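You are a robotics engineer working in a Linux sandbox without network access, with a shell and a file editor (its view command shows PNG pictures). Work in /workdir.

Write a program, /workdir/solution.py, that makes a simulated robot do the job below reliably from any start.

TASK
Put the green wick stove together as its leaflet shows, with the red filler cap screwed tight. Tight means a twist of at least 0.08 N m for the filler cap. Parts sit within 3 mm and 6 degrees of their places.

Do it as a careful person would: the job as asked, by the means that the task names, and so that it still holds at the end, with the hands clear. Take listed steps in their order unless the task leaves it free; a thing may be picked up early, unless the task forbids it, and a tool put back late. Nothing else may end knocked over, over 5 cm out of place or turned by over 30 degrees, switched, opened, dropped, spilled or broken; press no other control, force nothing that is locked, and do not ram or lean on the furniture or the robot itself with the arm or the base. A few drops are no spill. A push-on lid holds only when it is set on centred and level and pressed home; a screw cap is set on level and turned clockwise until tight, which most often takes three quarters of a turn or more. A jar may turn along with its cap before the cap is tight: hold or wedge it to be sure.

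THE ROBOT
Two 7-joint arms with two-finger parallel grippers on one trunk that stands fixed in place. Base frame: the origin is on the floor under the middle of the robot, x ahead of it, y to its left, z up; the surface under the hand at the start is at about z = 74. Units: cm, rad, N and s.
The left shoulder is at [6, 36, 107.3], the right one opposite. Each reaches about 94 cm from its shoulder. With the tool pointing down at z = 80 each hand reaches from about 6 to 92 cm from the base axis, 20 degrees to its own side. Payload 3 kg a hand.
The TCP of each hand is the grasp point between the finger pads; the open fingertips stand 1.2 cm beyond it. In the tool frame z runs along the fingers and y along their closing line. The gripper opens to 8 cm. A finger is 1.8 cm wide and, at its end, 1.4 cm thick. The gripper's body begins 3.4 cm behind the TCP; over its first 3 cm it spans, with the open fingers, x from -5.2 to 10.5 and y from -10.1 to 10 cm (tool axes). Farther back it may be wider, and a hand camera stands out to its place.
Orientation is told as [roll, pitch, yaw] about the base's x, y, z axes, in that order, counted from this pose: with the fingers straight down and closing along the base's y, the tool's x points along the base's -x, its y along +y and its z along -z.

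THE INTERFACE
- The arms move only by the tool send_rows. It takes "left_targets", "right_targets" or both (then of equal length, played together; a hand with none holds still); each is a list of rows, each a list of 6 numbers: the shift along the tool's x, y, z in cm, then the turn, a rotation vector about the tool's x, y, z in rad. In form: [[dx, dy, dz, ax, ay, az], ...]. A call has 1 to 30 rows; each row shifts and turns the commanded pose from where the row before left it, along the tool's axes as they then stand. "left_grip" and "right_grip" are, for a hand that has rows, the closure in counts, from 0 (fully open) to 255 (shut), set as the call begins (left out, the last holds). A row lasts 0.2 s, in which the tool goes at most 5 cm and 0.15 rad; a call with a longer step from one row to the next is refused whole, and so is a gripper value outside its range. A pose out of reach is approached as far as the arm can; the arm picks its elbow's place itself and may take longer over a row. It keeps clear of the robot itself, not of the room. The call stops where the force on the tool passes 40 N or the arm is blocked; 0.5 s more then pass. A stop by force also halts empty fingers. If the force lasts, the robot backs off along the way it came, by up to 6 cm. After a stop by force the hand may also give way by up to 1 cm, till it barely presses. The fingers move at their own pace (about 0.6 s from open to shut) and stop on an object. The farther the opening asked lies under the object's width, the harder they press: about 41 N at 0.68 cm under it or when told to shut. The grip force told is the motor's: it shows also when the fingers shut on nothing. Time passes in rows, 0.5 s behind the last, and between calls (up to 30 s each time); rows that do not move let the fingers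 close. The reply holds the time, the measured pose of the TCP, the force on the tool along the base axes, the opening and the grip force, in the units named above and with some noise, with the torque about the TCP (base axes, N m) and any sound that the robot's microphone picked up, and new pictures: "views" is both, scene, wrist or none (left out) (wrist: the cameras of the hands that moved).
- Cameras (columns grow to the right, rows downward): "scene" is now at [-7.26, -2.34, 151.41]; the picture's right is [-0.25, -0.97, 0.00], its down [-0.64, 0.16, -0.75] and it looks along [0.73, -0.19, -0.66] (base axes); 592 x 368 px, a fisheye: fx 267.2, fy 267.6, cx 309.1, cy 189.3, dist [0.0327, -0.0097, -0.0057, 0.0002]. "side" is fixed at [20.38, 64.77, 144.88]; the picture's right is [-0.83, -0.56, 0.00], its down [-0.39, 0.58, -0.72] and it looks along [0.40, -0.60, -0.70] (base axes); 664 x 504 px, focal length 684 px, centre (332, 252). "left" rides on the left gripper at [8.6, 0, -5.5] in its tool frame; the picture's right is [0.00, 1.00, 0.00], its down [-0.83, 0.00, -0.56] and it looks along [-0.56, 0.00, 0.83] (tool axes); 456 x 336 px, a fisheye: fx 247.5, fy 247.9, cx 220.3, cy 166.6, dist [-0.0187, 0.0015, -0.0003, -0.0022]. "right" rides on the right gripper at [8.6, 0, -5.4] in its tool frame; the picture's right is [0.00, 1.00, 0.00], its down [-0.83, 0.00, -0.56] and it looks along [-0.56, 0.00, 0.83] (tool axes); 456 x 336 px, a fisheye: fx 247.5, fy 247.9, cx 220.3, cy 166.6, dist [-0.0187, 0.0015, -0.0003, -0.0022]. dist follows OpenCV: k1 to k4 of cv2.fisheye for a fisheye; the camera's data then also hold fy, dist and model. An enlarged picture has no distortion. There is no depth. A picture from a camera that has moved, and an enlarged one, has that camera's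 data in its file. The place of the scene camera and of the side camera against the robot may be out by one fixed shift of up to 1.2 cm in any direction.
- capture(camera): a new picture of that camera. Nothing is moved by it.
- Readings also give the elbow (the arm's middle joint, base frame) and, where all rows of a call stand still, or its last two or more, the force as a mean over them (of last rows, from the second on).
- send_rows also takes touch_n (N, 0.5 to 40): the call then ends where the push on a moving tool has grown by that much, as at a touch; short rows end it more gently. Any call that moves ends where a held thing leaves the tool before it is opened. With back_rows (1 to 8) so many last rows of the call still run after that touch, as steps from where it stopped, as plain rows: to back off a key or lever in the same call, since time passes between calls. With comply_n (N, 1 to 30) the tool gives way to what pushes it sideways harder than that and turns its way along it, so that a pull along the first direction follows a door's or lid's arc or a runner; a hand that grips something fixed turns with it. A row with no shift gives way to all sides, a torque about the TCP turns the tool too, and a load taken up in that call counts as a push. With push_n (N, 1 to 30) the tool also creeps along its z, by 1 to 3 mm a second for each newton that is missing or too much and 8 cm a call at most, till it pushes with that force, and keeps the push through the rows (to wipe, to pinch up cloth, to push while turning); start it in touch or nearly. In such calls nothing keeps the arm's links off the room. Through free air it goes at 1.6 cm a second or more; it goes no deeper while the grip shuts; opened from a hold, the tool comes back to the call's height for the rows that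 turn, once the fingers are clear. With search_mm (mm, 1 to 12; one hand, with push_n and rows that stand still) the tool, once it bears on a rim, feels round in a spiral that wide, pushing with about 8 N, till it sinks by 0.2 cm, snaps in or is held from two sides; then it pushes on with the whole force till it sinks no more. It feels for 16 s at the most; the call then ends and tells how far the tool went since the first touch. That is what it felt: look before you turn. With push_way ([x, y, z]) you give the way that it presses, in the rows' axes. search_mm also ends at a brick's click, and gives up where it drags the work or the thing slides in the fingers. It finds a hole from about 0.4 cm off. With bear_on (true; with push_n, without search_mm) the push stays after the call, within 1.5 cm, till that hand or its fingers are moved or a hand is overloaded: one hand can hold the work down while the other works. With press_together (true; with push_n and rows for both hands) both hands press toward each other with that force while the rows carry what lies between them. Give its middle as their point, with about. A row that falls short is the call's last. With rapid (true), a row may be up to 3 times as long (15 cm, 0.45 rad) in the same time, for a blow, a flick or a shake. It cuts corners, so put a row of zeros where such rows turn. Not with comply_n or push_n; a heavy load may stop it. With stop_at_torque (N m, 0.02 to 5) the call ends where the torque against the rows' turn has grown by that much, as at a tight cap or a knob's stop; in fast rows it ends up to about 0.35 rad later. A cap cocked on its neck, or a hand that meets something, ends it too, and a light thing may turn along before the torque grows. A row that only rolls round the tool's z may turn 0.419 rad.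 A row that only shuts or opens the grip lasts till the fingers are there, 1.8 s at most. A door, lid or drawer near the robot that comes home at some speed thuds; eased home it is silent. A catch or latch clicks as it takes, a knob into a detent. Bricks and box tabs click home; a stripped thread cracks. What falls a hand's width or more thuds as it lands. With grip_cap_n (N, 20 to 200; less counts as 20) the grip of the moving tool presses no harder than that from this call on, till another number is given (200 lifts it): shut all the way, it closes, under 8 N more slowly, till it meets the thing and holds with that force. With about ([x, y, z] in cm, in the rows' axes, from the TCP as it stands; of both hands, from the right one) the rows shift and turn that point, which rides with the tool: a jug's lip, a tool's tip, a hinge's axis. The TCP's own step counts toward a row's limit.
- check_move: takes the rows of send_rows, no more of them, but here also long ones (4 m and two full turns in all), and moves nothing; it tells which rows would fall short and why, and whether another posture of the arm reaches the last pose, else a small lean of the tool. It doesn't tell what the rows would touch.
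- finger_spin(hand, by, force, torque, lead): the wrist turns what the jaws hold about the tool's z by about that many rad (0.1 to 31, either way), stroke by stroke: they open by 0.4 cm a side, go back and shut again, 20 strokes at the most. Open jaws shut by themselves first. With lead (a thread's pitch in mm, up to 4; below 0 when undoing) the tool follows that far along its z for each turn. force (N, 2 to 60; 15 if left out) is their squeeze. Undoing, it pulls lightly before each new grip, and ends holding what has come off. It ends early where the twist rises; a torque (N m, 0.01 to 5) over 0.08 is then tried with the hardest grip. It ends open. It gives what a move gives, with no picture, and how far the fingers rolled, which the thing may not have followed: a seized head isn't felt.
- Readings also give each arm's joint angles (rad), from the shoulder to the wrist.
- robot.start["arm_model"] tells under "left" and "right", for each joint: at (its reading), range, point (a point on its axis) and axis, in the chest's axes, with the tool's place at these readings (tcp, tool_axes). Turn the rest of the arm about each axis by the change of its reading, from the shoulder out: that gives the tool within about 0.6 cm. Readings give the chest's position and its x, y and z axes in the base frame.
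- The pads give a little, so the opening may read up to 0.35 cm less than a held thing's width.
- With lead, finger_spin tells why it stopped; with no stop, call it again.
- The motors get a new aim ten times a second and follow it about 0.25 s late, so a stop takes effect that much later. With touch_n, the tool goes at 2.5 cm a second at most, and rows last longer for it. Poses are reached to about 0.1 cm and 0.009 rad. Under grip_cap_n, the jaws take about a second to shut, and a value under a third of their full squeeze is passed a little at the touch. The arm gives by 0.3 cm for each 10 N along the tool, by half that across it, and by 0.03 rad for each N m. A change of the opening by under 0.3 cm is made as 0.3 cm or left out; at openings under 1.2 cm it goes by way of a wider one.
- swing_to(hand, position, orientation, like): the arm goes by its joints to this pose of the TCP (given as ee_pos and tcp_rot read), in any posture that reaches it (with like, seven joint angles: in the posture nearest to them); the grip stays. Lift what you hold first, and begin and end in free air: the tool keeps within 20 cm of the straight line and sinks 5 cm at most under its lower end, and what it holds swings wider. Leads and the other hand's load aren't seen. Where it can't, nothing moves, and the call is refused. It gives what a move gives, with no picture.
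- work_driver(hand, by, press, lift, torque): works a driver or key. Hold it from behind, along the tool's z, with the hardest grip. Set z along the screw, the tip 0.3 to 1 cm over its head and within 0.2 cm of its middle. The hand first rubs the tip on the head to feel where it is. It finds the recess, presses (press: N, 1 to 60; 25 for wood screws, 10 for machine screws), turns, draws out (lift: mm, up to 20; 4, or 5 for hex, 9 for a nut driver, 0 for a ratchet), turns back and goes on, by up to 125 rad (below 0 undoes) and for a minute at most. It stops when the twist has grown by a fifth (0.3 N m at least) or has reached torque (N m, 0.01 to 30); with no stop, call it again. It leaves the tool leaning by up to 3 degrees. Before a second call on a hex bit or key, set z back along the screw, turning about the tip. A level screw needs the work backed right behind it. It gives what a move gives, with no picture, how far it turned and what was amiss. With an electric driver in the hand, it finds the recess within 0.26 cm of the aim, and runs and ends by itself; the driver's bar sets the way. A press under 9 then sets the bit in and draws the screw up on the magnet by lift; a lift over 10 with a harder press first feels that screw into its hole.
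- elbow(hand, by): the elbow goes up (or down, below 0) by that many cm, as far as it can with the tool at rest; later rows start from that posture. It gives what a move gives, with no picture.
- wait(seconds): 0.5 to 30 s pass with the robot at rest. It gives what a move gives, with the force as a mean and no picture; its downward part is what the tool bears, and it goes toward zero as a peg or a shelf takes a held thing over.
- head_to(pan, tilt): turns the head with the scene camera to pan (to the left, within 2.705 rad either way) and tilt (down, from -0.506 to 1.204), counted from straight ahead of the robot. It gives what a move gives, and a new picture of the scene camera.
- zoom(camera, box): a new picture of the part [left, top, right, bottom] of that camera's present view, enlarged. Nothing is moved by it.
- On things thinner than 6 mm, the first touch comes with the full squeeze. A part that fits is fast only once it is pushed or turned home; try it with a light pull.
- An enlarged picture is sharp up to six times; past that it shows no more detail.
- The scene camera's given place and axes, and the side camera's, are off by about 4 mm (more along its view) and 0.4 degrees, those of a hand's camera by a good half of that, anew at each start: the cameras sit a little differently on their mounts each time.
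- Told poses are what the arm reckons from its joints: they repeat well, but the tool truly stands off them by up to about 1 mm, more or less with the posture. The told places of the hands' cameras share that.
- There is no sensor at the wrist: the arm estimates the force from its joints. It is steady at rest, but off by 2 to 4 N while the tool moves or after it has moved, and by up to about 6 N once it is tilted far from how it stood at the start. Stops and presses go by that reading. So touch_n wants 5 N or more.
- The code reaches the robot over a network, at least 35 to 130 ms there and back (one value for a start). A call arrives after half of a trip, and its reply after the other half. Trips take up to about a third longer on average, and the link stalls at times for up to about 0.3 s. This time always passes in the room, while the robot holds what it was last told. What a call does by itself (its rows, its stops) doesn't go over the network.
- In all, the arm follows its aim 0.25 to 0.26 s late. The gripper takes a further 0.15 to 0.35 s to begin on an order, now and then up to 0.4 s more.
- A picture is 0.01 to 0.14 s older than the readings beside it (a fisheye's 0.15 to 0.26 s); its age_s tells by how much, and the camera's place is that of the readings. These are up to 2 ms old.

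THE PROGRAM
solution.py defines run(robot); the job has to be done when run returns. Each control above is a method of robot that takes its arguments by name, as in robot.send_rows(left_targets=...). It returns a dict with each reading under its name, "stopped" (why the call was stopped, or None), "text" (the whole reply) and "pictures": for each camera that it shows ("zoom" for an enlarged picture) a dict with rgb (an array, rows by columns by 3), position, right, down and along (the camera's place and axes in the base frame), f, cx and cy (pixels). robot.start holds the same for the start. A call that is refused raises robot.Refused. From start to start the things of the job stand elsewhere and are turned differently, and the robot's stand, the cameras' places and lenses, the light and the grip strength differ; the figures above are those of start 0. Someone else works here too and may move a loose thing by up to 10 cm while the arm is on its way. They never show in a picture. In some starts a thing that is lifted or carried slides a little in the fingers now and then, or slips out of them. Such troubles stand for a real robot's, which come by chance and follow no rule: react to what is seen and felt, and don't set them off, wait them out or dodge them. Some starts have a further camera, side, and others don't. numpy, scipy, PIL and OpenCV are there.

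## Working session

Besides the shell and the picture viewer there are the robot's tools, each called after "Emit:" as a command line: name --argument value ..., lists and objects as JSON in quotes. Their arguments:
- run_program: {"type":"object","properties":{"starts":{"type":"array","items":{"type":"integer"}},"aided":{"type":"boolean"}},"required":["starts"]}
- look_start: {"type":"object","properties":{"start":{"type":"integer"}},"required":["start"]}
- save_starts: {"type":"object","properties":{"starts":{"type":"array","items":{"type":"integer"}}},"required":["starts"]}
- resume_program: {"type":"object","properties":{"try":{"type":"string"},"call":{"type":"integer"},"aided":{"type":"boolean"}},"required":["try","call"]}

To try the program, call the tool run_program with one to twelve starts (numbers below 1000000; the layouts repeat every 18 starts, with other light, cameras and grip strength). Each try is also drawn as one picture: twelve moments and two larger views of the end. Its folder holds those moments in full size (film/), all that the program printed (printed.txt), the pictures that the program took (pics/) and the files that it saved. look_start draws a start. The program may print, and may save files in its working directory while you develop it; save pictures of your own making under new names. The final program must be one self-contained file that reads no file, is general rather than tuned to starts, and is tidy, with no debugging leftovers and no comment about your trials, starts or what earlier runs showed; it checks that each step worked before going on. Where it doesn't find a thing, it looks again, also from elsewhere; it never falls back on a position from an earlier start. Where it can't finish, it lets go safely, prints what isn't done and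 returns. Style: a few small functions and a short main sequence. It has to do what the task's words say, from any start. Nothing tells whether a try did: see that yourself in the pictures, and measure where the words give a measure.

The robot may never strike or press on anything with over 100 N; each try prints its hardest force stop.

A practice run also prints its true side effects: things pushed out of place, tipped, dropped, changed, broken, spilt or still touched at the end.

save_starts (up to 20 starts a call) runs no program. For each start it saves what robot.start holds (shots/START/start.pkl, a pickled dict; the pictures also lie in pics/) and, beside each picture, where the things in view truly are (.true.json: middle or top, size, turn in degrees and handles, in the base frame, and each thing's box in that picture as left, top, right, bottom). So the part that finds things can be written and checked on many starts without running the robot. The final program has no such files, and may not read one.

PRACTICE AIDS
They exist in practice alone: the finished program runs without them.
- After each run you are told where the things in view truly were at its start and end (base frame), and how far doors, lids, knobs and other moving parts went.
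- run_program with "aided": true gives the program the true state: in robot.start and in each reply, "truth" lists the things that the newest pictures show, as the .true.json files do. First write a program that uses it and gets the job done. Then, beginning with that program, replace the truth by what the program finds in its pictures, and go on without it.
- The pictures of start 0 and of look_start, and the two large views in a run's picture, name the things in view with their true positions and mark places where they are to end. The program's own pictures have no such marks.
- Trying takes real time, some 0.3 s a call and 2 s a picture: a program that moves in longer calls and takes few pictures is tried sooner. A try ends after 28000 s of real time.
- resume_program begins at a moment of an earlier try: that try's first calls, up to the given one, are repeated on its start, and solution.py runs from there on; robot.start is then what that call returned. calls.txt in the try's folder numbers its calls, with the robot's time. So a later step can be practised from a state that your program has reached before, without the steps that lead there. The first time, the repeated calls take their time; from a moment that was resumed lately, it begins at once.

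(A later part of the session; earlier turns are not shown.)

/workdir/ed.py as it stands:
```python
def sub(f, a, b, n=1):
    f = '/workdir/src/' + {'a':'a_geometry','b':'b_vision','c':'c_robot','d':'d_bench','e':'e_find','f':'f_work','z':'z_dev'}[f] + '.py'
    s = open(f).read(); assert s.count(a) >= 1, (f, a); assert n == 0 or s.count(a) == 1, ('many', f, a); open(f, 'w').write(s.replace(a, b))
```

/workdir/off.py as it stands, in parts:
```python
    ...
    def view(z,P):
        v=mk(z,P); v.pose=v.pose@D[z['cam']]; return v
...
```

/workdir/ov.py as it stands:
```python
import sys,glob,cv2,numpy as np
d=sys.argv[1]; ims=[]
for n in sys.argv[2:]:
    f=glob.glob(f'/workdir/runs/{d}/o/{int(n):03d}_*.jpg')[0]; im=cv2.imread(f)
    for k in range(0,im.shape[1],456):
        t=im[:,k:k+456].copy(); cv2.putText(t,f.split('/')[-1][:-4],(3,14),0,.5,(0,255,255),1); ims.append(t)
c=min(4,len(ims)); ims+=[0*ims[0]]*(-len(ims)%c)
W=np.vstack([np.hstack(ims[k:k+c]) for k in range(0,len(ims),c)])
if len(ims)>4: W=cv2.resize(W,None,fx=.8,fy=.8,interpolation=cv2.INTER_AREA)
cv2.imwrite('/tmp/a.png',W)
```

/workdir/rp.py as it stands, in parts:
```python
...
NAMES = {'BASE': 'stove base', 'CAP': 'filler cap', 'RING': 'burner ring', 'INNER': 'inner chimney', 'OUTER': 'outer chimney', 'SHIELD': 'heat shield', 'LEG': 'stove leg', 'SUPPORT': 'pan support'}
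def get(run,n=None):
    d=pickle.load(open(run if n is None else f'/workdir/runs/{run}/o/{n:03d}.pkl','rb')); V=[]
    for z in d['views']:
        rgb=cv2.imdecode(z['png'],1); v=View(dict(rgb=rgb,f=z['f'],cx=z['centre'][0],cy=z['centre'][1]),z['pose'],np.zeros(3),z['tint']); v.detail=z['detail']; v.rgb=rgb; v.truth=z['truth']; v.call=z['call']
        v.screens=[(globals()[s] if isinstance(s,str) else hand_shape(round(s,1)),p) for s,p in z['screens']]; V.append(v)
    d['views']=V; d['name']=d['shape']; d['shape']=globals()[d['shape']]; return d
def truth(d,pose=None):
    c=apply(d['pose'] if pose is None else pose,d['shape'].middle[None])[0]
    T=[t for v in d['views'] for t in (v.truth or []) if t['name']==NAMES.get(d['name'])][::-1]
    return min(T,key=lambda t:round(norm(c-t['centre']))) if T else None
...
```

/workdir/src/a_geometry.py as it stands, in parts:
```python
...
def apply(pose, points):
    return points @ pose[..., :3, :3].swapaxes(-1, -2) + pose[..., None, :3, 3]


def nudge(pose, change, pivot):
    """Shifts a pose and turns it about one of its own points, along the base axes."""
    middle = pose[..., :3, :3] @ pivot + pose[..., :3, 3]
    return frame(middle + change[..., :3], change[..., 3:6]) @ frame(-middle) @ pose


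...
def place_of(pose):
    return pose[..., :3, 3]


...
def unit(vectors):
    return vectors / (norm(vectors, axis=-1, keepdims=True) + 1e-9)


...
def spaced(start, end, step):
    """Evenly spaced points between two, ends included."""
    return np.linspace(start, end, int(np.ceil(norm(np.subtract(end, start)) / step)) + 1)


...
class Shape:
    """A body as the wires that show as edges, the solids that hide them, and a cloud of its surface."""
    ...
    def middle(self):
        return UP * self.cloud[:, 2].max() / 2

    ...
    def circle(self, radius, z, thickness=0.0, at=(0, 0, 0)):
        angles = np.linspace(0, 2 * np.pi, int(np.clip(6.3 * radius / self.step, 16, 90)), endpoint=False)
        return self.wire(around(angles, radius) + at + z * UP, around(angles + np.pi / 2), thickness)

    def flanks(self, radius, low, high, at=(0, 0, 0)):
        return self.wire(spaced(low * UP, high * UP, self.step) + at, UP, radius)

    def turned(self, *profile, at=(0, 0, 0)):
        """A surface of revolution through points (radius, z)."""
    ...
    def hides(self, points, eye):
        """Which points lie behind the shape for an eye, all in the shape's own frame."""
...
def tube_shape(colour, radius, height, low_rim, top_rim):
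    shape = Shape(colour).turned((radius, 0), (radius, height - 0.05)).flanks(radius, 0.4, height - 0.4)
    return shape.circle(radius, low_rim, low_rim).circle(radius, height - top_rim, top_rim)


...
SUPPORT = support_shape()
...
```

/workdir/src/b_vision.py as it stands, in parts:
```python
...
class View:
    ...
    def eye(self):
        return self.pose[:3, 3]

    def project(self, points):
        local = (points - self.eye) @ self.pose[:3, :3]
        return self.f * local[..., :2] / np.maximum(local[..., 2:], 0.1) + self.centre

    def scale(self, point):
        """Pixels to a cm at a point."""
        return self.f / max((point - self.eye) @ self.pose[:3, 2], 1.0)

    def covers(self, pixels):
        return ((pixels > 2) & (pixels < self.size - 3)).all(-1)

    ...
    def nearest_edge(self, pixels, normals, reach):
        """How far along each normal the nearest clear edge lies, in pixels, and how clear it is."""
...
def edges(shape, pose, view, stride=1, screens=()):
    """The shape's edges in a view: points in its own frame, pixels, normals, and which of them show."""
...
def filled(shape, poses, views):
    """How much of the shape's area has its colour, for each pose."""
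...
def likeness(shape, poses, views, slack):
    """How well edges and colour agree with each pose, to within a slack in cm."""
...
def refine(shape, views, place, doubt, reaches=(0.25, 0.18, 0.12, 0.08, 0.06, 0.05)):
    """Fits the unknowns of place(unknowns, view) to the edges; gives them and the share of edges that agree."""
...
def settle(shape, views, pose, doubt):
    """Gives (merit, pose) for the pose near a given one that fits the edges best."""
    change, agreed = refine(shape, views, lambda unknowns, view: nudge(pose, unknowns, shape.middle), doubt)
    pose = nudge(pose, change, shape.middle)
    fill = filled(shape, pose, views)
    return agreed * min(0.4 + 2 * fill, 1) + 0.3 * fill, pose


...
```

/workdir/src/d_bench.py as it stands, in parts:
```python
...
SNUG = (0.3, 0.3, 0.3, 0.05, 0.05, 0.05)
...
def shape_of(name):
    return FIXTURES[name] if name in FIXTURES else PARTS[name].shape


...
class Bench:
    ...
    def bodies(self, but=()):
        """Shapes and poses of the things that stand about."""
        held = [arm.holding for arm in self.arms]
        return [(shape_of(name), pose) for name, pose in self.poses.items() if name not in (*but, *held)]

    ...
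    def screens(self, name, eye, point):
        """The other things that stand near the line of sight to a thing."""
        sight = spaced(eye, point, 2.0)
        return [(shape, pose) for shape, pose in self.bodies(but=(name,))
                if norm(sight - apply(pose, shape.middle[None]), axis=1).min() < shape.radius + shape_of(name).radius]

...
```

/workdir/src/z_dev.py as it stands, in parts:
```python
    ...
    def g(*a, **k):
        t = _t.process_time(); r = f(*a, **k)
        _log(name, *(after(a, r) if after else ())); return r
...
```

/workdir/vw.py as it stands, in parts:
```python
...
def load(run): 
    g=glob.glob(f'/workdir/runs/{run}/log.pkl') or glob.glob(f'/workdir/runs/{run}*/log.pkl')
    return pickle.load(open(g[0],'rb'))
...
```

Emit:
run_program --starts '[3,12,2,14,15]' --aided true

```text
start 3: the program ran to its end; ended at 942 s after 636 calls; force stops 0; side effects: none; picture: runs/015_start3/film.png
truly, at the start (base frame, cm): stove base middle [60.8, -0.9, 79.3], turned -92.0 degrees; burner ring middle [56.9, 15.7, 76.1], turned -92.0 degrees; inner chimney middle [49.8, -17.6, 79.1], turned 23.0 degrees; outer chimney middle [57.2, -38.4, 79.5], turned -93.0 degrees; heat shield middle [69.6, -29.5, 80.1], turned 26.0 degrees; stove leg middle [51.8, -26.6, 82.5], turned -92.0 degrees; stove leg middle [51.6, -32.4, 82.5], turned -92.0 degrees; stove leg middle [51.4, -38.2, 82.5], turned -92.0 degrees; pan support middle [59.0, 36.4, 76.1], turned 165.0 degrees; filler cap middle [66.4, 14.9, 75.7], turned -38.0 degrees; stove parts board middle [60.8, -0.9, 75.8], turned -92.0 degrees; stove leaflet middle [91.2, 13.5, 87.3], turned -82.0 degrees
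truly, at the end (base frame, cm): stove base middle [60.7, -0.9, 79.3], turned -93.0 degrees; burner ring middle [60.7, -0.8, 83.3], turned -85.0 degrees; inner chimney middle [60.8, -1.0, 86.7], turned 36.0 degrees; outer chimney middle [60.8, -0.8, 87.1], turned 171.0 degrees; heat shield middle [60.9, -0.8, 87.7], turned 26.0 degrees; stove leg middle [51.8, -26.6, 82.5], turned -92.0 degrees; stove leg middle [51.6, -32.4, 82.5], turned -92.0 degrees; stove leg middle [51.4, -38.2, 82.5], turned -92.0 degrees; pan support middle [59.0, 36.4, 76.1], turned 165.0 degrees; filler cap middle [53.3, -0.5, 80.8], turned 16.0 degrees
outer chimney: the right hand did not get there: stopped in row 4 (right hand): the held thing left the tool; the commanded pose is now the measured one
heat shield: the heat shield is nowhere to be seen
heat shield: the heat shield is nowhere to be seen
heat shield: the heat shield is nowhere to be seen
heat shield: the heat shield is nowhere to be seen
heat shield: the heat shield is nowhere to be seen
heat shield: the heat shield is nowhere to be seen
heat shield: the heat shield is nowhere to be seen
Not done: heat shield, first leg, second leg, third leg, pan support

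start 12: the program ran to its end; ended at 848 s after 593 calls; force stops 0; side effects: none; picture: runs/015_start12/film.png
truly, at the start (base frame, cm): stove base middle [55.7, -4.6, 79.3], turned -92.0 degrees; burner ring middle [51.7, 12.0, 76.1], turned -92.0 degrees; inner chimney middle [43.0, -20.3, 79.1], turned -1.0 degrees; outer chimney middle [65.9, -24.7, 79.5], turned -148.0 degrees; heat shield middle [62.8, -37.0, 80.1], turned 19.0 degrees; stove leg middle [46.9, -30.3, 82.5], turned -92.0 degrees; stove leg middle [46.8, -36.1, 82.5], turned -92.0 degrees; stove leg middle [46.6, -41.9, 82.5], turned -92.0 degrees; pan support middle [50.3, 34.7, 76.1], turned 31.0 degrees; filler cap middle [66.9, 14.3, 75.7], turned 164.0 degrees; stove parts board middle [55.7, -4.6, 75.8], turned -92.0 degrees; stove leaflet middle [86.8, 13.7, 87.3], turned -95.0 degrees
truly, at the end (base frame, cm): stove base middle [55.7, -4.5, 79.3], turned -92.0 degrees; burner ring middle [55.7, -4.5, 83.3], turned -75.0 degrees; inner chimney middle [55.6, -4.6, 86.7], turned -6.0 degrees; outer chimney middle [55.7, -4.4, 87.1], turned 4.0 degrees; heat shield middle [55.7, -4.4, 87.7], turned 31.0 degrees; stove leg middle [46.9, -30.3, 82.5], turned -92.0 degrees; stove leg middle [46.8, -36.1, 82.5], turned -92.0 degrees; stove leg middle [46.6, -41.9, 82.5], turned -92.0 degrees; pan support middle [50.3, 34.7, 76.1], turned 31.0 degrees; filler cap middle [48.3, -4.3, 80.8], turned 115.0 degrees
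heat shield: the heat shield is nowhere to be seen
heat shield: the heat shield is nowhere to be seen
heat shield: the heat shield is nowhere to be seen
heat shield: the heat shield is nowhere to be seen
heat shield: the heat shield is nowhere to be seen
heat shield: the heat shield is nowhere to be seen
heat shield: the heat shield is nowhere to be seen
Not done: heat shield, first leg, second leg, third leg, pan support

start 2: the program ran to its end; ended at 506 s after 307 calls; force stops 0; side effects: none; picture: runs/015_start2/film.png
truly, at the start (base frame, cm): stove base middle [52.6, 5.9, 79.3], turned -90.0 degrees; burner ring middle [48.2, 22.5, 76.1], turned -90.0 degrees; inner chimney middle [51.4, -35.6, 79.1], turned 45.0 degrees; outer chimney middle [50.4, -10.7, 79.5], turned -164.0 degrees; heat shield middle [55.4, -23.7, 80.1], turned 89.0 degrees; stove leg middle [44.5, -20.0, 82.5], turned -90.0 degrees; stove leg middle [44.5, -25.8, 82.5], turned -90.0 degrees; stove leg middle [44.5, -31.6, 82.5], turned -90.0 degrees; pan support middle [53.7, 39.4, 76.1], turned -90.0 degrees; filler cap middle [42.6, 37.2, 75.7], turned -180.0 degrees; stove leaflet middle [80.1, 17.3, 87.3], turned -89.0 degrees; stove parts board middle [52.6, 5.9, 75.8], turned -90.0 degrees; sieve disc middle [64.5, -48.5, 75.0], turned -90.0 degrees; pulp bag middle [78.5, -48.5, 77.2], turned -90.0 degrees
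truly, at the end (base frame, cm): stove base middle [52.6, 6.0, 79.3], turned -90.0 degrees; burner ring middle [52.6, 6.0, 83.3], turned -85.0 degrees; inner chimney middle [51.4, -35.5, 79.1], turned 45.0 degrees; outer chimney middle [50.0, -10.5, 79.5], turned -168.0 degrees; heat shield middle [55.4, -23.7, 80.1], turned 89.0 degrees; stove leg middle [44.5, -20.0, 82.5], turned -90.0 degrees; stove leg middle [44.5, -25.8, 82.5], turned -90.0 degrees; stove leg middle [44.5, -31.6, 82.5], turned -90.0 degrees; pan support middle [53.7, 39.4, 76.1], turned -90.0 degrees; filler cap middle [45.2, 6.0, 80.8], turned 154.0 degrees
inner chimney: the inner chimney is no longer where it was
inner chimney: the inner chimney is not in the fingers as it should be
inner chimney: the inner chimney is no longer where it was
inner chimney: the inner chimney is not in the fingers as it should be
inner chimney: there is no way to take the inner chimney
inner chimney: the inner chimney is not in the fingers as it should be
inner chimney: the inner chimney is no longer where it was
inner chimney: the inner chimney is not in the fingers as it should be
Not done: inner chimney, outer chimney, heat shield, first leg, second leg, third leg, pan support

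start 14: the program ran to its end; ended at 846 s after 601 calls; force stops 0; side effects: none; picture: runs/015_start14/film.png
truly, at the start (base frame, cm): stove base middle [45.7, -4.0, 79.3], turned -90.0 degrees; burner ring middle [41.3, 12.5, 76.1], turned -90.0 degrees; inner chimney middle [41.9, -24.9, 79.1], turned -20.0 degrees; outer chimney middle [57.2, -21.9, 79.5], turned -123.0 degrees; heat shield middle [46.3, -38.4, 80.1], turned 26.0 degrees; stove leg middle [37.5, -30.0, 82.5], turned -90.0 degrees; stove leg middle [37.5, -35.8, 82.5], turned -90.0 degrees; stove leg middle [37.4, -41.6, 82.5], turned -90.0 degrees; pan support middle [50.1, 31.6, 76.1], turned -162.0 degrees; filler cap middle [54.4, 14.8, 75.7], turned 156.0 degrees; stove leaflet middle [79.3, 11.3, 87.3], turned -84.0 degrees; sieve disc middle [59.5, -58.5, 75.0], turned -90.0 degrees; stove parts board middle [45.7, -4.0, 75.8], turned -90.0 degrees
truly, at the end (base frame, cm): stove base middle [45.6, -4.0, 79.3], turned -91.0 degrees; burner ring middle [45.6, -4.0, 83.3], turned -79.0 degrees; inner chimney middle [45.7, -4.0, 86.7], turned -28.0 degrees; outer chimney middle [45.5, -3.9, 87.1], turned -99.0 degrees; heat shield middle [45.5, -3.9, 87.7], turned 23.0 degrees; stove leg middle [37.5, -30.0, 82.5], turned -90.0 degrees; stove leg middle [37.5, -35.8, 82.5], turned -90.0 degrees; stove leg middle [37.4, -41.6, 82.5], turned -90.0 degrees; pan support middle [50.1, 31.6, 76.1], turned -162.0 degrees; filler cap middle [38.2, -3.9, 80.8], turned -114.0 degrees
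heat shield: the heat shield is nowhere to be seen
heat shield: the heat shield is nowhere to be seen
heat shield: the heat shield is nowhere to be seen
heat shield: the heat shield is nowhere to be seen
heat shield: the heat shield is nowhere to be seen
heat shield: the heat shield is nowhere to be seen
heat shield: the heat shield is nowhere to be seen
Not done: heat shield, first leg, second leg, third leg, pan support

start 15: the program ran to its end; ended at 873 s after 617 calls; force stops 0; side effects: none; picture: runs/015_start15/film.png
truly, at the start (base frame, cm): stove base middle [54.8, -5.4, 79.3], turned -93.0 degrees; burner ring middle [51.2, 11.3, 76.1], turned -93.0 degrees; inner chimney middle [50.8, -21.7, 79.1], turned 117.0 degrees; outer chimney middle [63.4, -24.1, 79.5], turned -172.0 degrees; heat shield middle [60.5, -38.8, 80.1], turned 145.0 degrees; stove leg middle [45.4, -30.9, 82.5], turned -93.0 degrees; stove leg middle [45.0, -36.7, 82.5], turned -93.0 degrees; stove leg middle [44.7, -42.5, 82.5], turned -93.0 degrees; pan support middle [48.1, 31.8, 76.1], turned 110.0 degrees; filler cap middle [66.6, 14.8, 75.7], turned -76.0 degrees; stove leaflet middle [90.5, 7.0, 87.3], turned -80.0 degrees; stove parts board middle [54.8, -5.4, 75.8], turned -93.0 degrees
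truly, at the end (base frame, cm): stove base middle [54.8, -5.4, 79.3], turned -93.0 degrees; burner ring middle [54.8, -5.4, 83.3], turned -83.0 degrees; inner chimney middle [54.8, -5.3, 86.7], turned 164.0 degrees; outer chimney middle [54.9, -5.3, 87.1], turned -34.0 degrees; heat shield middle [54.7, -5.3, 87.7], turned -172.0 degrees; stove leg middle [45.4, -30.9, 82.5], turned -93.0 degrees; stove leg middle [45.0, -36.7, 82.5], turned -93.0 degrees; stove leg middle [44.7, -42.5, 82.5], turned -93.0 degrees; pan support middle [48.1, 31.8, 76.1], turned 110.0 degrees; filler cap middle [47.4, -5.0, 80.8], turned -29.0 degrees
heat shield: the heat shield is nowhere to be seen
heat shield: the heat shield is nowhere to be seen
heat shield: the heat shield is nowhere to be seen
heat shield: the heat shield is nowhere to be seen
heat shield: the heat shield is nowhere to be seen
heat shield: the heat shield is nowhere to be seen
heat shield: the heat shield is nowhere to be seen
Not done: heat shield, first leg, second leg, third leg, pan support
```

```bash
cd /workdir; grep -n -A22 "plan heat shield" runs/015_start12/log.txt | cut -c1-170 | head -24; echo; grep -A3 "let_go" runs/015_start14/log.txt | tail -3 | cut -c1-170;  grep -A3 "let_go" runs/015_start15/log.txt | tail -3 | cut -c1-170; echo; grep -B1 -A22 "is_seated inner" runs/015_start2/log.txt | cut -c1-170 | head -24; echo; grep -B8 -A14 "left the tool" runs/015_start3/log.txt | cut -c1-170
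```

```text
99:[260 419s] plan heat shield right final grip [ 3.39  3.39 10.8 ] 0.0 pick [ 66.18 -40.43  85.83] lean 0 heading 45 wound 0.1 place [59.76 -7.07 93.28] lean 0 heading 5
100-[265 427s]   #58 confirm heat shield 0.74 [ 62.76 -37.12  80.25] tilt 0.5 err [-0.04 -0.12  0.15] true tilt 0
101-[269 432s]   #59 confirm heat shield 0.83 [ 62.75 -37.15  80.19] tilt 0.7 err [-0.05 -0.15  0.09] true tilt 0
102-[273 435s]   #60 examine heat shield 0.86 [ 62.84 -37.17  84.51] tilt 1.6 err [ 0.04 -0.17  0.11] true tilt 1
103-[273 435s] examine foot in tool [ 0.07  4.54 10.91] axis [-0.01  0.02 -1.  ] opening 0.35
104-[278 443s]   #61 examine heat shield 0.81 [ 55.76  -4.52 100.04] tilt 0.5 err [ 0.06 -0.12  0.04] true tilt 1
105-[278 443s] examine foot in tool [ 0.02  4.48 11.01] axis [-0.01  0.02 -1.  ] opening 0.35
106-[280 444s]   #62 track_base stove base 0.81 [55.7  -4.58 79.28] tilt 0.1 err [-0.   -0.08 -0.02] true tilt 0
107-[286 456s]   #63 examine heat shield 0.81 [55.57 -4.46 89.72] tilt 0.5 err [ 0.07 -0.16  0.02] true tilt 1
108-[286 456s] examine foot in tool [ 0.04  4.45 10.97] axis [-0.    0.03 -1.  ] opening 0.35
109-[288 458s]   #64 track_base stove base 0.78 [55.71 -4.56 79.28] tilt 0.1 err [ 0.01 -0.06 -0.02] true tilt 0
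110-[291 462s]    stop send_rows stopped in row 10 (right hand): TOUCH [[-0.4, 0.3, -3.0]]
111-[293 463s]   #65 examine heat shield 0.75 [55.8  -4.56 87.83] tilt 0.8 err [ 0.1  -0.16  0.03] true tilt 0
112-[293 463s] examine foot in tool [ 0.14  4.39 10.94] axis [-0.01  0.03 -1.  ] opening 0.35
113-[296 468s] let_go
114-[308 486s]   #66 track_base stove base 0.66 [55.7  -4.57 79.28] tilt 0.1 err [-0.   -0.07 -0.02] true tilt 0
115-[308 486s]   #67 inspect heat shield 0.45 [55.78 -4.41 87.82] tilt 0.5 err [ 0.08 -0.01  0.12] true tilt 0
116-[312 491s]   #68 spot heat shield 0.12 [44.77  3.47 79.52] tilt 84.3 err [-10.93   7.87  -8.18] true tilt 0
117-[316 494s]   #69 spot heat shield 0.18 [34.88 -0.55 79.01] tilt 87.0 err [-20.82   3.85  -8.69] true tilt 0
118-[327 505s]   #70 spot stove leaflet 0.66 [86.67 13.53 87.25] tilt 0.1
119-[327 505s]   #71 spot heat shield 0.47 [66.82 -5.4  78.9 ] tilt 93.4 err [11.12 -1.   -8.8 ] true tilt 0
120-[327 505s]   #72 spot stove leg 0.87 [ 47.47 -30.63  82.37] tilt 0.7 err [ 0.57 -0.33 -0.13] true tilt 0
121-[327 505s]   #73 spot stove leg 0.84 [ 47.79 -36.82  82.49] tilt 0.8 err [ 0.99 -0.72 -0.01] true tilt 0

[314 476s]   #66 track_base stove base 0.80 [45.46 -3.89 79.31] tilt 0.1 err [-0.14  0.11  0.01] true tilt 0
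[314 476s]   #67 inspect heat shield 0.43 [45.35 -3.91 87.85] tilt 0.4 err [-0.15 -0.01  0.15] true tilt 0
[318 480s]   #68 spot heat shield 0.31 [48.38  9.87 79.34] tilt 91.4 err [ 2.88 13.77 -8.36] true tilt 0
[316 510s]   #65 track_base stove base 0.62 [54.75 -5.36 79.31] tilt 0.1 err [-0.05  0.04  0.01] true tilt 0
[316 510s]   #66 inspect heat shield 0.48 [54.64 -5.33 87.65] tilt 1.1 err [-0.06 -0.03 -0.05] true tilt 0
[322 521s]   #67 spot heat shield 0.29 [57.54  8.99 79.22] tilt 92.1 err [ 2.84 14.29 -8.48] true tilt 0

[153 280s]   #35 inspect inner chimney 0.70 [ 50.73 -10.73  78.59] tilt 10.3 err [-0.67 24.77 -0.51] true tilt 0
[153 280s] is_seated inner chimney False [ -1.58 -16.    -0.49]
[154 280s] plan inner chimney right final grip [0.09 0.09 7.79] 12.0 pick [ 50.48 -11.22  82.08] lean 9 heading -64 wound -2.4 place [52.65  5.85 90.3 ] lean 12 heading 9
[159 288s]   #36 confirm inner chimney 0.63 [ 50.65 -10.69  78.7 ] tilt 10.8 err [-0.75 24.81 -0.4 ] true tilt 0
[163 293s]   #37 confirm inner chimney 0.30 [ 50.7  -10.72  78.52] tilt 10.3 err [-0.7  24.78 -0.58] true tilt 0
[163 293s] TROUBLE the inner chimney is no longer where it was
[166 297s] recover
[176 312s]   #38 inspect inner chimney 0.64 [ 50.47 -10.63  78.55] tilt 11.7 err [-0.93 24.87 -0.55] true tilt 0
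[176 312s]   #39 inspect inner chimney 0.68 [ 50.39 -10.77  78.47] tilt 11.4 err [-1.01 24.73 -0.63] true tilt 0
[176 312s] is_seated inner chimney False [ -2.26 -17.6   -0.59]
[177 312s] plan inner chimney right final grip [0.  0.  7.8] 0.0 pick [ 50.49 -10.08  81.95] lean 11 heading 67 wound -0.1 place [52.65  5.97 90.31] lean 0 heading 90 wou
[182 322s]   #40 confirm inner chimney 0.68 [ 50.34 -10.88  78.7 ] tilt 11.1 err [-1.06 24.62 -0.4 ] true tilt 0
[186 327s]   #41 confirm inner chimney 0.60 [ 50.56 -10.6   78.33] tilt 10.9 err [-0.84 24.9  -0.77] true tilt 0
[188 330s] TROUBLE the inner chimney is not in the fingers as it should be
[191 334s]    sound ['heard: thud']
[191 334s] recover
[199 344s]   #42 inspect inner chimney 0.71 [ 49.66 -10.56  83.66] tilt 17.1 err [-1.74 24.94  4.56] true tilt 0
[199 344s]   #43 inspect inner chimney 0.67 [ 49.99 -11.04  80.12] tilt 15.8 err [-1.41 24.46  1.02] true tilt 0
[199 344s] is_seated inner chimney False [ -2.17 -17.59   4.7 ]
[200 344s] plan inner chimney right final grip [0.  0.  7.2] 0.0 pick [49.18 -9.84 86.48] lean 17 heading 124 wound 0.8 place [52.65  5.97 89.71] lean 0 heading 90 wound 
[205 355s]   #44 confirm inner chimney 0.48 [ 49.69 -10.62  83.98] tilt 16.0 err [-1.71 24.88  4.88] true tilt 0
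[205 355s] TROUBLE the inner chimney is no longer where it was
[208 358s] recover
[216 371s]   #45 inspect inner chimney 0.63 [ 49.71 -10.58  83.52] tilt 17.6 err [-1.69 24.92  4.42] true tilt 0

[196 353s] is_seated inner chimney True [ 0.09 -0.09  7.6 ]
[204 364s]   #43 inspect outer chimney 0.99 [ 57.07 -38.39  79.53] tilt 0.2 err [-0.13  0.01  0.03] true tilt 0
[204 364s] is_seated outer chimney False [ -1.92 -37.7    0.12]
[205 364s] plan outer chimney right final grip [ 0.  -0.   7.9] 12.0 pick [ 57.09 -38.39  82.86] lean 12 heading 174 wound 2.3 place [60.68 -0.85 90.4 ] lean 12 heading 7
[210 373s]   #44 confirm outer chimney 0.99 [ 57.11 -38.36  79.52] tilt 0.2 err [-0.09  0.04  0.02] true tilt 0
[214 379s]   #45 confirm outer chimney 0.93 [ 57.1  -38.32  79.53] tilt 0.2 err [-0.1   0.08  0.03] true tilt 0
[218 384s]   #46 examine outer chimney 0.85 [ 57.08 -38.3   84.04] tilt 0.2 err [-0.12 -0.    0.04] true tilt 0
[218 384s] examine foot in tool [ 1.62 -0.04  7.65] axis [-0.21 -0.   -0.98] opening 5.79
[219 386s]    stop send_rows stopped in row 4 (right hand): the held thing left the tool; the commanded pose is now the measured one [[-0.2, -0.6, -2.6]]
[219 386s] TROUBLE the right hand did not get there: stopped in row 4 (right hand): the held thing left the tool; the commanded pose is now the measured one
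[222 390s] recover
[229 400s]   #47 inspect outer chimney 0.46 [ 57.14 -38.33  85.49] tilt 1.0 err [-0.26  0.07  5.99] true tilt 0
[233 403s]   #48 spot outer chimney 1.04 [ 57.46 -38.34  79.38] tilt 0.9 err [ 0.06  0.06 -0.12] true tilt 0
[240 412s]   #49 inspect outer chimney 1.00 [ 57.38 -38.35  79.54] tilt 0.2 err [-0.02  0.05  0.04] true tilt 0
[240 412s] is_seated outer chimney False [ -1.62 -37.64   0.13]
[241 412s] plan outer chimney right final grip [0.  0.  7.9] 12.0 pick [ 57.39 -38.35  82.87] lean 12 heading 171 wound 2.3 place [60.68 -0.85 90.4 ] lean 12 heading 72 w
[246 418s]   #50 confirm outer chimney 0.97 [ 57.39 -38.31  79.55] tilt 0.2 err [-0.01  0.09  0.05] true tilt 0
[250 424s]   #51 confirm outer chimney 0.91 [ 57.39 -38.29  79.51] tilt 0.2 err [-0.01  0.11  0.01] true tilt 0
[254 429s]   #52 examine outer chimney 0.86 [ 57.43 -38.27  83.95] tilt 0.1 err [-0.07  0.03 -0.05] true tilt 0
[254 429s] examine foot in tool [1.71 0.01 7.88] axis [-0.21 -0.   -0.98] opening 5.72
[259 438s]   #53 examine outer chimney 0.85 [60.57 -0.83 98.77] tilt 0.6 err [-0.03 -0.03 -0.03] true tilt 1
[259 438s] examine foot in tool [1.74 0.08 7.85] axis [-0.21 -0.01 -0.98] opening 5.72
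[261 439s]   #54 track_base stove base 0.93 [60.72 -0.8  79.3 ] tilt 0.1 err [ 0.02  0.1  -0.  ] true tilt 0
[267 451s]   #55 examine outer chimney 0.94 [60.8  -0.73 89.02] tilt 0.5 err [-0.   -0.03  0.02] true tilt 1
```

```bash
cd /workdir && grep "spot" runs/015_start2/log.txt | head -11 | cut -c1-150; python ov.py 015_start12 67 && cp /tmp/a.png /tmp/b.png && python ov.py 015_start2 11 12 && python -c "
import cv2,numpy as np
a=cv2.imread('/tmp/a.png');b=cv2.imread('/tmp/b.png');w=a.shape[1];b=np.hstack([b,np.zeros((b.shape[0],w-b.shape[1],3),np.uint8)]);cv2.imwrite('/tmp/a.png',np.vstack([b,a[:a.shape[0]]]))"
```

```text
[42 65s]   #5 spot stove parts board 0.82 [52.66  5.85 76.3 ] tilt 0.0
[46 70s]   #6 spot stove leaflet 0.60 [81.4  17.26 87.24] tilt 0.1
[46 70s]   #7 spot heat shield 0.95 [ 54.92 -23.43  80.66] tilt 0.1 err [-0.48  0.27  0.56] true tilt 0
[46 70s]   #8 spot stove leg 0.96 [ 44.73 -20.03  82.45] tilt 0.9 err [ 0.23 -0.03 -0.05] true tilt 0
[46 70s]   #9 spot stove leg 0.97 [ 44.77 -25.89  82.43] tilt 1.1 err [ 0.27 -0.09 -0.07] true tilt 0
[46 70s]   #10 spot stove leg 0.47 [ 45.9  -32.61  82.53] tilt 1.1 err [ 1.4  -1.01  0.03] true tilt 0
[46 70s]   #11 spot outer chimney 1.06 [ 50.17 -10.65  79.84] tilt 0.3 err [-0.23  0.05  0.34] true tilt 0
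[46 70s]   #12 spot inner chimney 0.71 [ 49.63 -10.48  79.11] tilt 9.1 err [-1.77 25.12  0.01] true tilt 0
[46 70s]   #13 spot burner ring 0.97 [48.1  22.38 76.18] tilt 4.3 err [-0.1  -0.12  0.08] true tilt 0
[46 70s]   #14 spot pan support 0.77 [52.97 39.53 75.93] tilt 0.3 err [ 0.17  0.13 -0.16] true tilt 0
[46 70s]   #15 spot filler cap 1.21 [42.72 37.28 75.58] tilt 0.7 err [ 0.12  0.08 -0.12] true tilt 0
```

View /tmp/a.png

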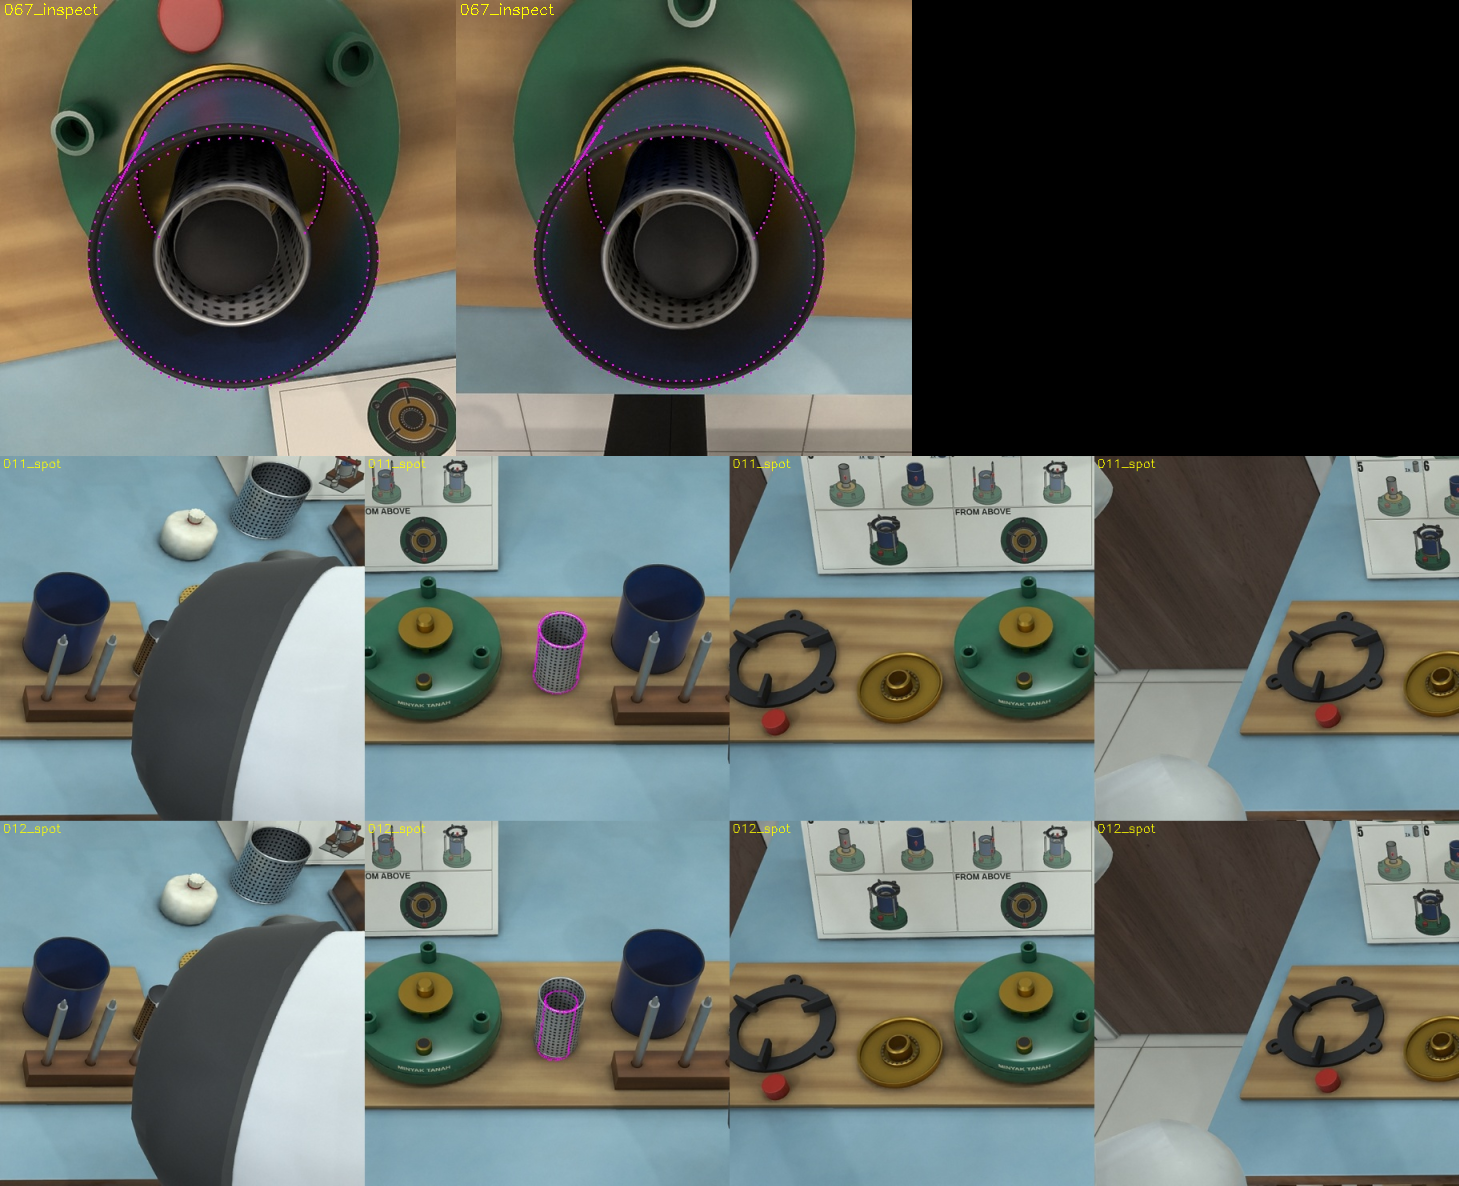

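```bash
cd /workdir && cat > t8.py <<'EOF'
from rp import *
import collections
R=collections.defaultdict(list)
for f in sorted(glob.glob('runs/015_*/o/*.pkl')):
    d=get(f)
    if d['name'] not in ('INNER','OUTER','SHIELD') or d['who']=='spot': continue
    t=truth(d); sh=d['shape']
    if t is None: ok=False
    else: ok=norm(apply(d['pose'],sh.middle[None])[0]-t['centre'])<.4
    where='stove' if d['pose'][2,3]>81.5 and d['who']!='examine' else 'hand' if d['who']=='examine' else 'table'
    fill=filled(sh,d['pose'],d['views']); lk=likeness(sh,d['pose'],d['views'],.1); ag=refine(sh,d['views'],lambda u,v:nudge(d['pose'],u,sh.middle),SNUG,(.06,.05))[1]
    R[d['name'],where,bool(ok)].append((ag,fill,lk))
for k in sorted(R): a=np.array(R[k]); print(k,len(a),'agreed',np.percentile(a[:,0],[0,50,100]),'fill',np.percentile(a[:,1],[0,50,100]),'like',np.percentile(a[:,2],[0,50,100]))
EOF
python t8.py
```

```text
('INNER', 'hand', True) 12 agreed [0.62 0.74 0.79] fill [0.68 0.85 0.91] like [0.8  0.89 0.92]
('INNER', 'stove', True) 4 agreed [0.69 0.74 0.81] fill [0.44 0.46 0.51] like [0.85 0.87 0.89]
('INNER', 'table', False) 28 agreed [0.   0.39 0.52] fill [0.72 1.   1.  ] like [0.14 0.51 0.8 ]
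('INNER', 'table', True) 12 agreed [0.72 0.81 0.86] fill [0.51 0.71 0.87] like [0.92 0.94 0.96]
('OUTER', 'hand', True) 17 agreed [0.52 0.57 0.64] fill [0.98 1.   1.  ] like [0.85 0.89 0.92]
('OUTER', 'stove', True) 4 agreed [0.5  0.62 0.64] fill [0.88 0.91 0.93] like [0.81 0.83 0.85]
('OUTER', 'table', False) 1 agreed [0.23 0.23 0.23] fill [0.79 0.79 0.79] like [0.21 0.21 0.21]
('OUTER', 'table', True) 18 agreed [0.54 0.64 0.7 ] fill [0.99 1.   1.  ] like [0.91 0.93 0.94]
('SHIELD', 'hand', True) 16 agreed [0.63 0.7  0.78] fill [0.37 0.53 0.61] like [0.66 0.71 0.77]
('SHIELD', 'stove', True) 4 agreed [0.46 0.52 0.56] fill [0.21 0.23 0.29] like [0.73 0.8  0.82]
('SHIELD', 'table', False) 3 agreed [0.04 0.05 0.15] fill [0.   0.02 0.04] like [-0.1  -0.07  0.15]
('SHIELD', 'table', True) 16 agreed [0.54 0.6  0.73] fill [0.36 0.43 0.61] like [0.78 0.87 0.91]
```

```bash
cd /workdir && cat > t9.py <<'EOF'
from rp import *
nm=sys.argv[1]; D=[]
for f in sorted(glob.glob('runs/015_*/o/*.pkl')):
    d=pickle.load(open(f,'rb'))
    if d['shape']!=nm or d['who'] in('spot','confirm'): continue
    d=get(f); t=truth(d)
    if t and norm(apply(d['pose'],d['shape'].middle[None])[0]-t['centre'])<.4: d['t']=t; D.append(d)
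D=D[::max(len(D)//16,1)]; print(len(D))
sh=D[0]['shape']
# per-wire signed residual (outward positive) and clearness, grouped by wire
def report(sh):
    W=sh.wires; key=np.c_[np.round(np.hypot(W[:,0],W[:,1]),2),np.where(np.abs(W[:,5])>.9,-1,np.round(W[:,2],2)),np.round(W[:,6],2)]
    acc={}
    for d in D:
      for v in d['views']:
        pts,px,n,s=edges(sh,d['pose'],v,1,v.screens); s&=v.covers(px)
        sc=np.array([v.scale(p) for p in apply(d['pose'],pts)])
        miss,clear=v.nearest_edge(px,n,.12*v.detail)
        out=unit(v.project(apply(d['pose'],pts*[1.01,1.01,1]))-px); sg=np.sign((out*n).sum(-1))
        near=((apply(inv(d['pose']),v.eye[None])[0,:2]-pts[:,:2])*pts[:,:2]).sum(-1)>0
        for i in np.nonzero(s)[0]: acc.setdefault((*key[i],bool(near[i])),[]).append((miss[i]*sg[i]/sc[i],clear[i]))
    for k in sorted(acc):
        a=np.array(acc[k]); g=a[:,1]>.5
        print(np.array(k,float),len(a),'clear',a[:,1].mean().round(2),'miss',np.percentile(a[g,0],[25,50,75]).round(3).tolist() if g.any() else '')
report(sh)
E=np.array([apply(d['pose'],sh.middle[None])[0]-d['t']['centre'] for d in D]); print(E.mean(0),E.std(0))
EOF
for s in SHIELD OUTER INNER; do python t9.py $s; done
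```

```text
28
[ 0.  -1.  -4.8  1. ] 1583 clear 0.94 miss [-0.015, 0.022, 0.065]
[ 0.  -1.   4.8  1. ] 1600 clear 0.93 miss [-0.016, 0.025, 0.07]
[ 4.8   0.08 -0.08  0.  ] 1135 clear 0.95 miss [-0.016, 0.007, 0.05]
[4.8  0.08 0.08 0.  ] 366 clear 0.94 miss [-0.028, 0.003, 0.057]
[4.8  0.08 0.08 1.  ] 1142 clear 1.0 miss [-0.029, -0.003, 0.023]
[ 4.8  10.24 -0.16  0.  ] 2088 clear 0.97 miss [0.007, 0.024, 0.044]
[ 4.8  10.24 -0.16  1.  ] 1162 clear 0.88 miss [0.01, 0.027, 0.045]
[ 4.8  10.24  0.16  0.  ] 2150 clear 0.99 miss [-0.035, -0.016, 0.003]
[ 4.8  10.24  0.16  1.  ] 1121 clear 0.98 miss [-0.022, -0.007, 0.012]
[-0.08 -0.07  0.09] [0.08 0.08 0.05]
29
[ 0.   -1.   -2.75  1.  ] 1435 clear 0.96 miss [-0.015, 0.006, 0.04]
[ 0.   -1.    2.75  1.  ] 1435 clear 0.96 miss [-0.018, 0.002, 0.029]
[ 2.75  0.12 -0.12  0.  ] 373 clear 0.87 miss [-0.014, -0.001, 0.013]
[2.75 0.12 0.12 0.  ] 285 clear 0.96 miss [-0.019, 0.01, 0.031]
[2.75 0.12 0.12 1.  ] 1110 clear 0.99 miss [-0.022, -0.004, 0.014]
[ 2.75  9.08 -0.12  0.  ] 1696 clear 0.98 miss [-0.022, 0.003, 0.025]
[ 2.75  9.08 -0.12  1.  ] 1133 clear 0.99 miss [-0.025, -0.01, 0.005]
[2.75 9.08 0.12 0.  ] 1698 clear 0.96 miss [-0.025, -0.004, 0.01]
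[2.75 9.08 0.12 1.  ] 1110 clear 0.97 miss [-0.015, 0.006, 0.026]
[-0.04  0.01  0.04] [0.08 0.09 0.05]
20
[ 0.  -1.  -1.9  1. ] 868 clear 0.97 miss [-0.002, 0.007, 0.015]
[ 0.  -1.   1.9  1. ] 868 clear 0.96 miss [-0.009, 0.003, 0.013]
[1.9 0.1 0.1 0. ] 133 clear 0.95 miss [-0.016, 0.009, 0.022]
[1.9 0.1 0.1 1. ] 459 clear 0.97 miss [-0.037, -0.014, 0.001]
[ 1.9  8.1 -0.1  1. ] 120 clear 1.0 miss [0.001, 0.007, 0.018]
[1.9 8.1 0.1 0. ] 514 clear 0.98 miss [-0.009, 0.006, 0.019]
[1.9 8.1 0.1 1. ] 557 clear 0.99 miss [-0.023, -0.009, -0.0]
[1.95 8.26 0.   0.  ] 781 clear 0.97 miss [-0.015, -0.007, 0.0]
[1.95 8.26 0.   1.  ] 584 clear 1.0 miss [-0.004, 0.001, 0.007]
[-0.03  0.03  0.02] [0.08 0.06 0.05]
```

```bash
cd /workdir && python - <<'EOF'
from ed import sub
sub('a', '''def tube_shape(colour, radius, height, low_rim, top_rim):
    shape = Shape(colour).turned((radius, 0), (radius, height - 0.05)).flanks(radius, 0.4, height - 0.4)
    return shape.circle(radius, low_rim, low_rim).circle(radius, height - top_rim, top_rim)
''', '''def tube_shape(colour, radius, height):
    return Shape(colour).turned((radius, 0), (radius, height)).flanks(radius, 0.4, height - 0.4)
''')
sub('a', 'OUTER = tube_shape("holes", 2.75, 9.2, 0.12, 0.12)', 'OUTER = tube_shape("holes", 2.75, 9.2).circle(2.75, 0.14, 0.12).circle(2.75, 9.1, 0.12)')
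sub('a', 'SHIELD = tube_shape("blue", 4.8, 10.4, 0.08, 0.16)', 'SHIELD = tube_shape("blue", 4.81, 10.4).circle(4.8, 0.17, 0.08).circle(4.81, 10.32, 0.14)')
sub('b', '''    for other, place in screens:
        shown &= ~other.hides(apply(inv(place), world), apply(inv(place), view.eye[None]))
''', '''    sight = spaced(view.eye, world.mean(0), 2.0) if screens else None
    for other, place in screens:
        if norm(sight - apply(place, other.middle[None]), axis=1).min() < other.radius + shape.radius:
            shown &= ~other.hides(apply(inv(place), world), apply(inv(place), view.eye[None]))
''')
sub('b', '''def likeness(shape, poses, views, slack):
    """How well edges and colour agree with each pose, to within a slack in cm."""''', '''def likeness(shape, poses, views, slack, screened=False):
    """How well the run of the edges agrees with each pose, to within a slack in cm."""''')
sub('b', 'edges(shape, poses, view, stride)\n', 'edges(shape, poses, view, stride, view.screens if screened else ())\n')
sub('b', 'np.exp(-((miss - slope @ change) / (0.7 * width)) ** 2)', 'np.exp(-((miss - slope @ change) / width) ** 2)')
sub('b', '''    fill = filled(shape, pose, views)
    return agreed * min(0.4 + 2 * fill, 1) + 0.3 * fill, pose
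''', '''    coloured = min(0.4 + 3 * filled(shape, pose, views), 1)
    return coloured * (agreed + likeness(shape, pose, views, 0.1, True)) / 2, pose
''')
sub('d', '''[(arm.hand, arm.pose)] + self.screens(name, view.eye, points.mean(0))''', '''[(arm.hand, arm.pose)] + self.bodies(but=(name,))''')
sub('d', '''    def screens(self, name, eye, point):
        """The other things that stand near the line of sight to a thing."""
        sight = spaced(eye, point, 2.0)
        return [(shape, pose) for shape, pose in self.bodies(but=(name,))
                if norm(sight - apply(pose, shape.middle[None]), axis=1).min() < shape.radius + shape_of(name).radius]

''', '')
sub('d', '''        for shape, pose in self.screens(name, eyes.mean(0), points.mean(0)):
            hidden |= shape.hides(apply(inv(pose), points), apply(inv(pose), eyes)[:, None])
''', '''        for shape, pose in self.bodies(but=(name,)):
            if norm(apply(pose, shape.middle[None]) - points.mean(0)) < shape.radius + 20:
                hidden |= shape.hides(apply(inv(pose), points), apply(inv(pose), eyes)[:, None])
''')
sub('e', 'view.screens = bench.screens(name, view.eye, place_of(guesses).mean(0))', 'view.screens = bench.bodies(but=(name,))')
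EOF
cat > t8.py <<'EOF'
from rp import *
import collections
R=collections.defaultdict(list)
for pat in sys.argv[1:]:
  for f in sorted(glob.glob(f'runs/{pat}*/o/*.pkl')):
    d=get(f)
    if d['name'] not in NAMES: continue
    t=truth(d); sh=d['shape']
    if t is None: ok=False
    else: ok=norm(apply(d['pose'],sh.middle[None])[0]-t['centre'])<(1.3 if sh is SUPPORT else .6 if d['who']!='spot' else 1)
    where='spot' if d['who']=='spot' else 'stove' if d['pose'][2,3]>79.5 and d['who']!='examine' else 'hand' if d['who']=='examine' else 'table'
    R[d['name'],where,bool(ok)].append(settle(sh,d['views'],d['pose'],(.1,.1,.1,.01,.01,.01))[0])
for k in sorted(R): a=np.array(R[k]); print(k,len(a),np.percentile(a,[0,10,50,90,100]))
EOF
python t8.py 015 012
```

```text
('BASE', 'table', False) 7 [0.12 0.35 0.65 0.81 0.84]
('BASE', 'table', True) 82 [0.42 0.6  0.83 0.87 0.91]
('CAP', 'hand', True) 23 [0.78 0.83 0.87 0.89 0.89]
('CAP', 'spot', True) 1 [0.89 0.89 0.89 0.89 0.89]
('CAP', 'stove', True) 9 [0.92 0.93 0.93 0.94 0.95]
('CAP', 'table', False) 3 [0.02 0.03 0.05 0.08 0.09]
('CAP', 'table', True) 22 [0.89 0.91 0.94 0.95 0.96]
('INNER', 'hand', False) 1 [0.62 0.62 0.62 0.62 0.62]
('INNER', 'hand', True) 17 [0.8  0.81 0.84 0.88 0.88]
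('INNER', 'stove', False) 2 [0.2  0.23 0.36 0.49 0.52]
('INNER', 'stove', True) 8 [0.78 0.82 0.86 0.9  0.91]
('INNER', 'table', False) 26 [0.24 0.33 0.48 0.6  0.67]
('INNER', 'table', True) 15 [0.86 0.89 0.91 0.93 0.93]
('OUTER', 'hand', True) 21 [0.75 0.76 0.78 0.82 0.82]
('OUTER', 'spot', True) 1 [0.81 0.81 0.81 0.81 0.81]
('OUTER', 'stove', False) 1 [0.27 0.27 0.27 0.27 0.27]
('OUTER', 'stove', True) 5 [0.78 0.81 0.85 0.86 0.86]
('OUTER', 'table', True) 22 [0.8  0.81 0.83 0.86 0.87]
('RING', 'hand', True) 18 [0.72 0.76 0.83 0.84 0.86]
('RING', 'stove', True) 6 [0.88 0.88 0.89 0.9  0.91]
('RING', 'table', True) 21 [0.74 0.75 0.82 0.89 0.9 ]
('SHIELD', 'hand', True) 16 [0.81 0.81 0.84 0.87 0.88]
('SHIELD', 'spot', False) 277 [0.08 0.12 0.2  0.38 0.51]
('SHIELD', 'spot', True) 21 [0.37 0.76 0.8  0.81 0.83]
('SHIELD', 'stove', False) 1 [0.07 0.07 0.07 0.07 0.07]
('SHIELD', 'stove', True) 4 [0.71 0.73 0.79 0.8  0.8 ]
('SHIELD', 'table', False) 2 [-0.02 -0.02 -0.02 -0.02 -0.02]
('SHIELD', 'table', True) 30 [0.8  0.81 0.83 0.85 0.88]
```

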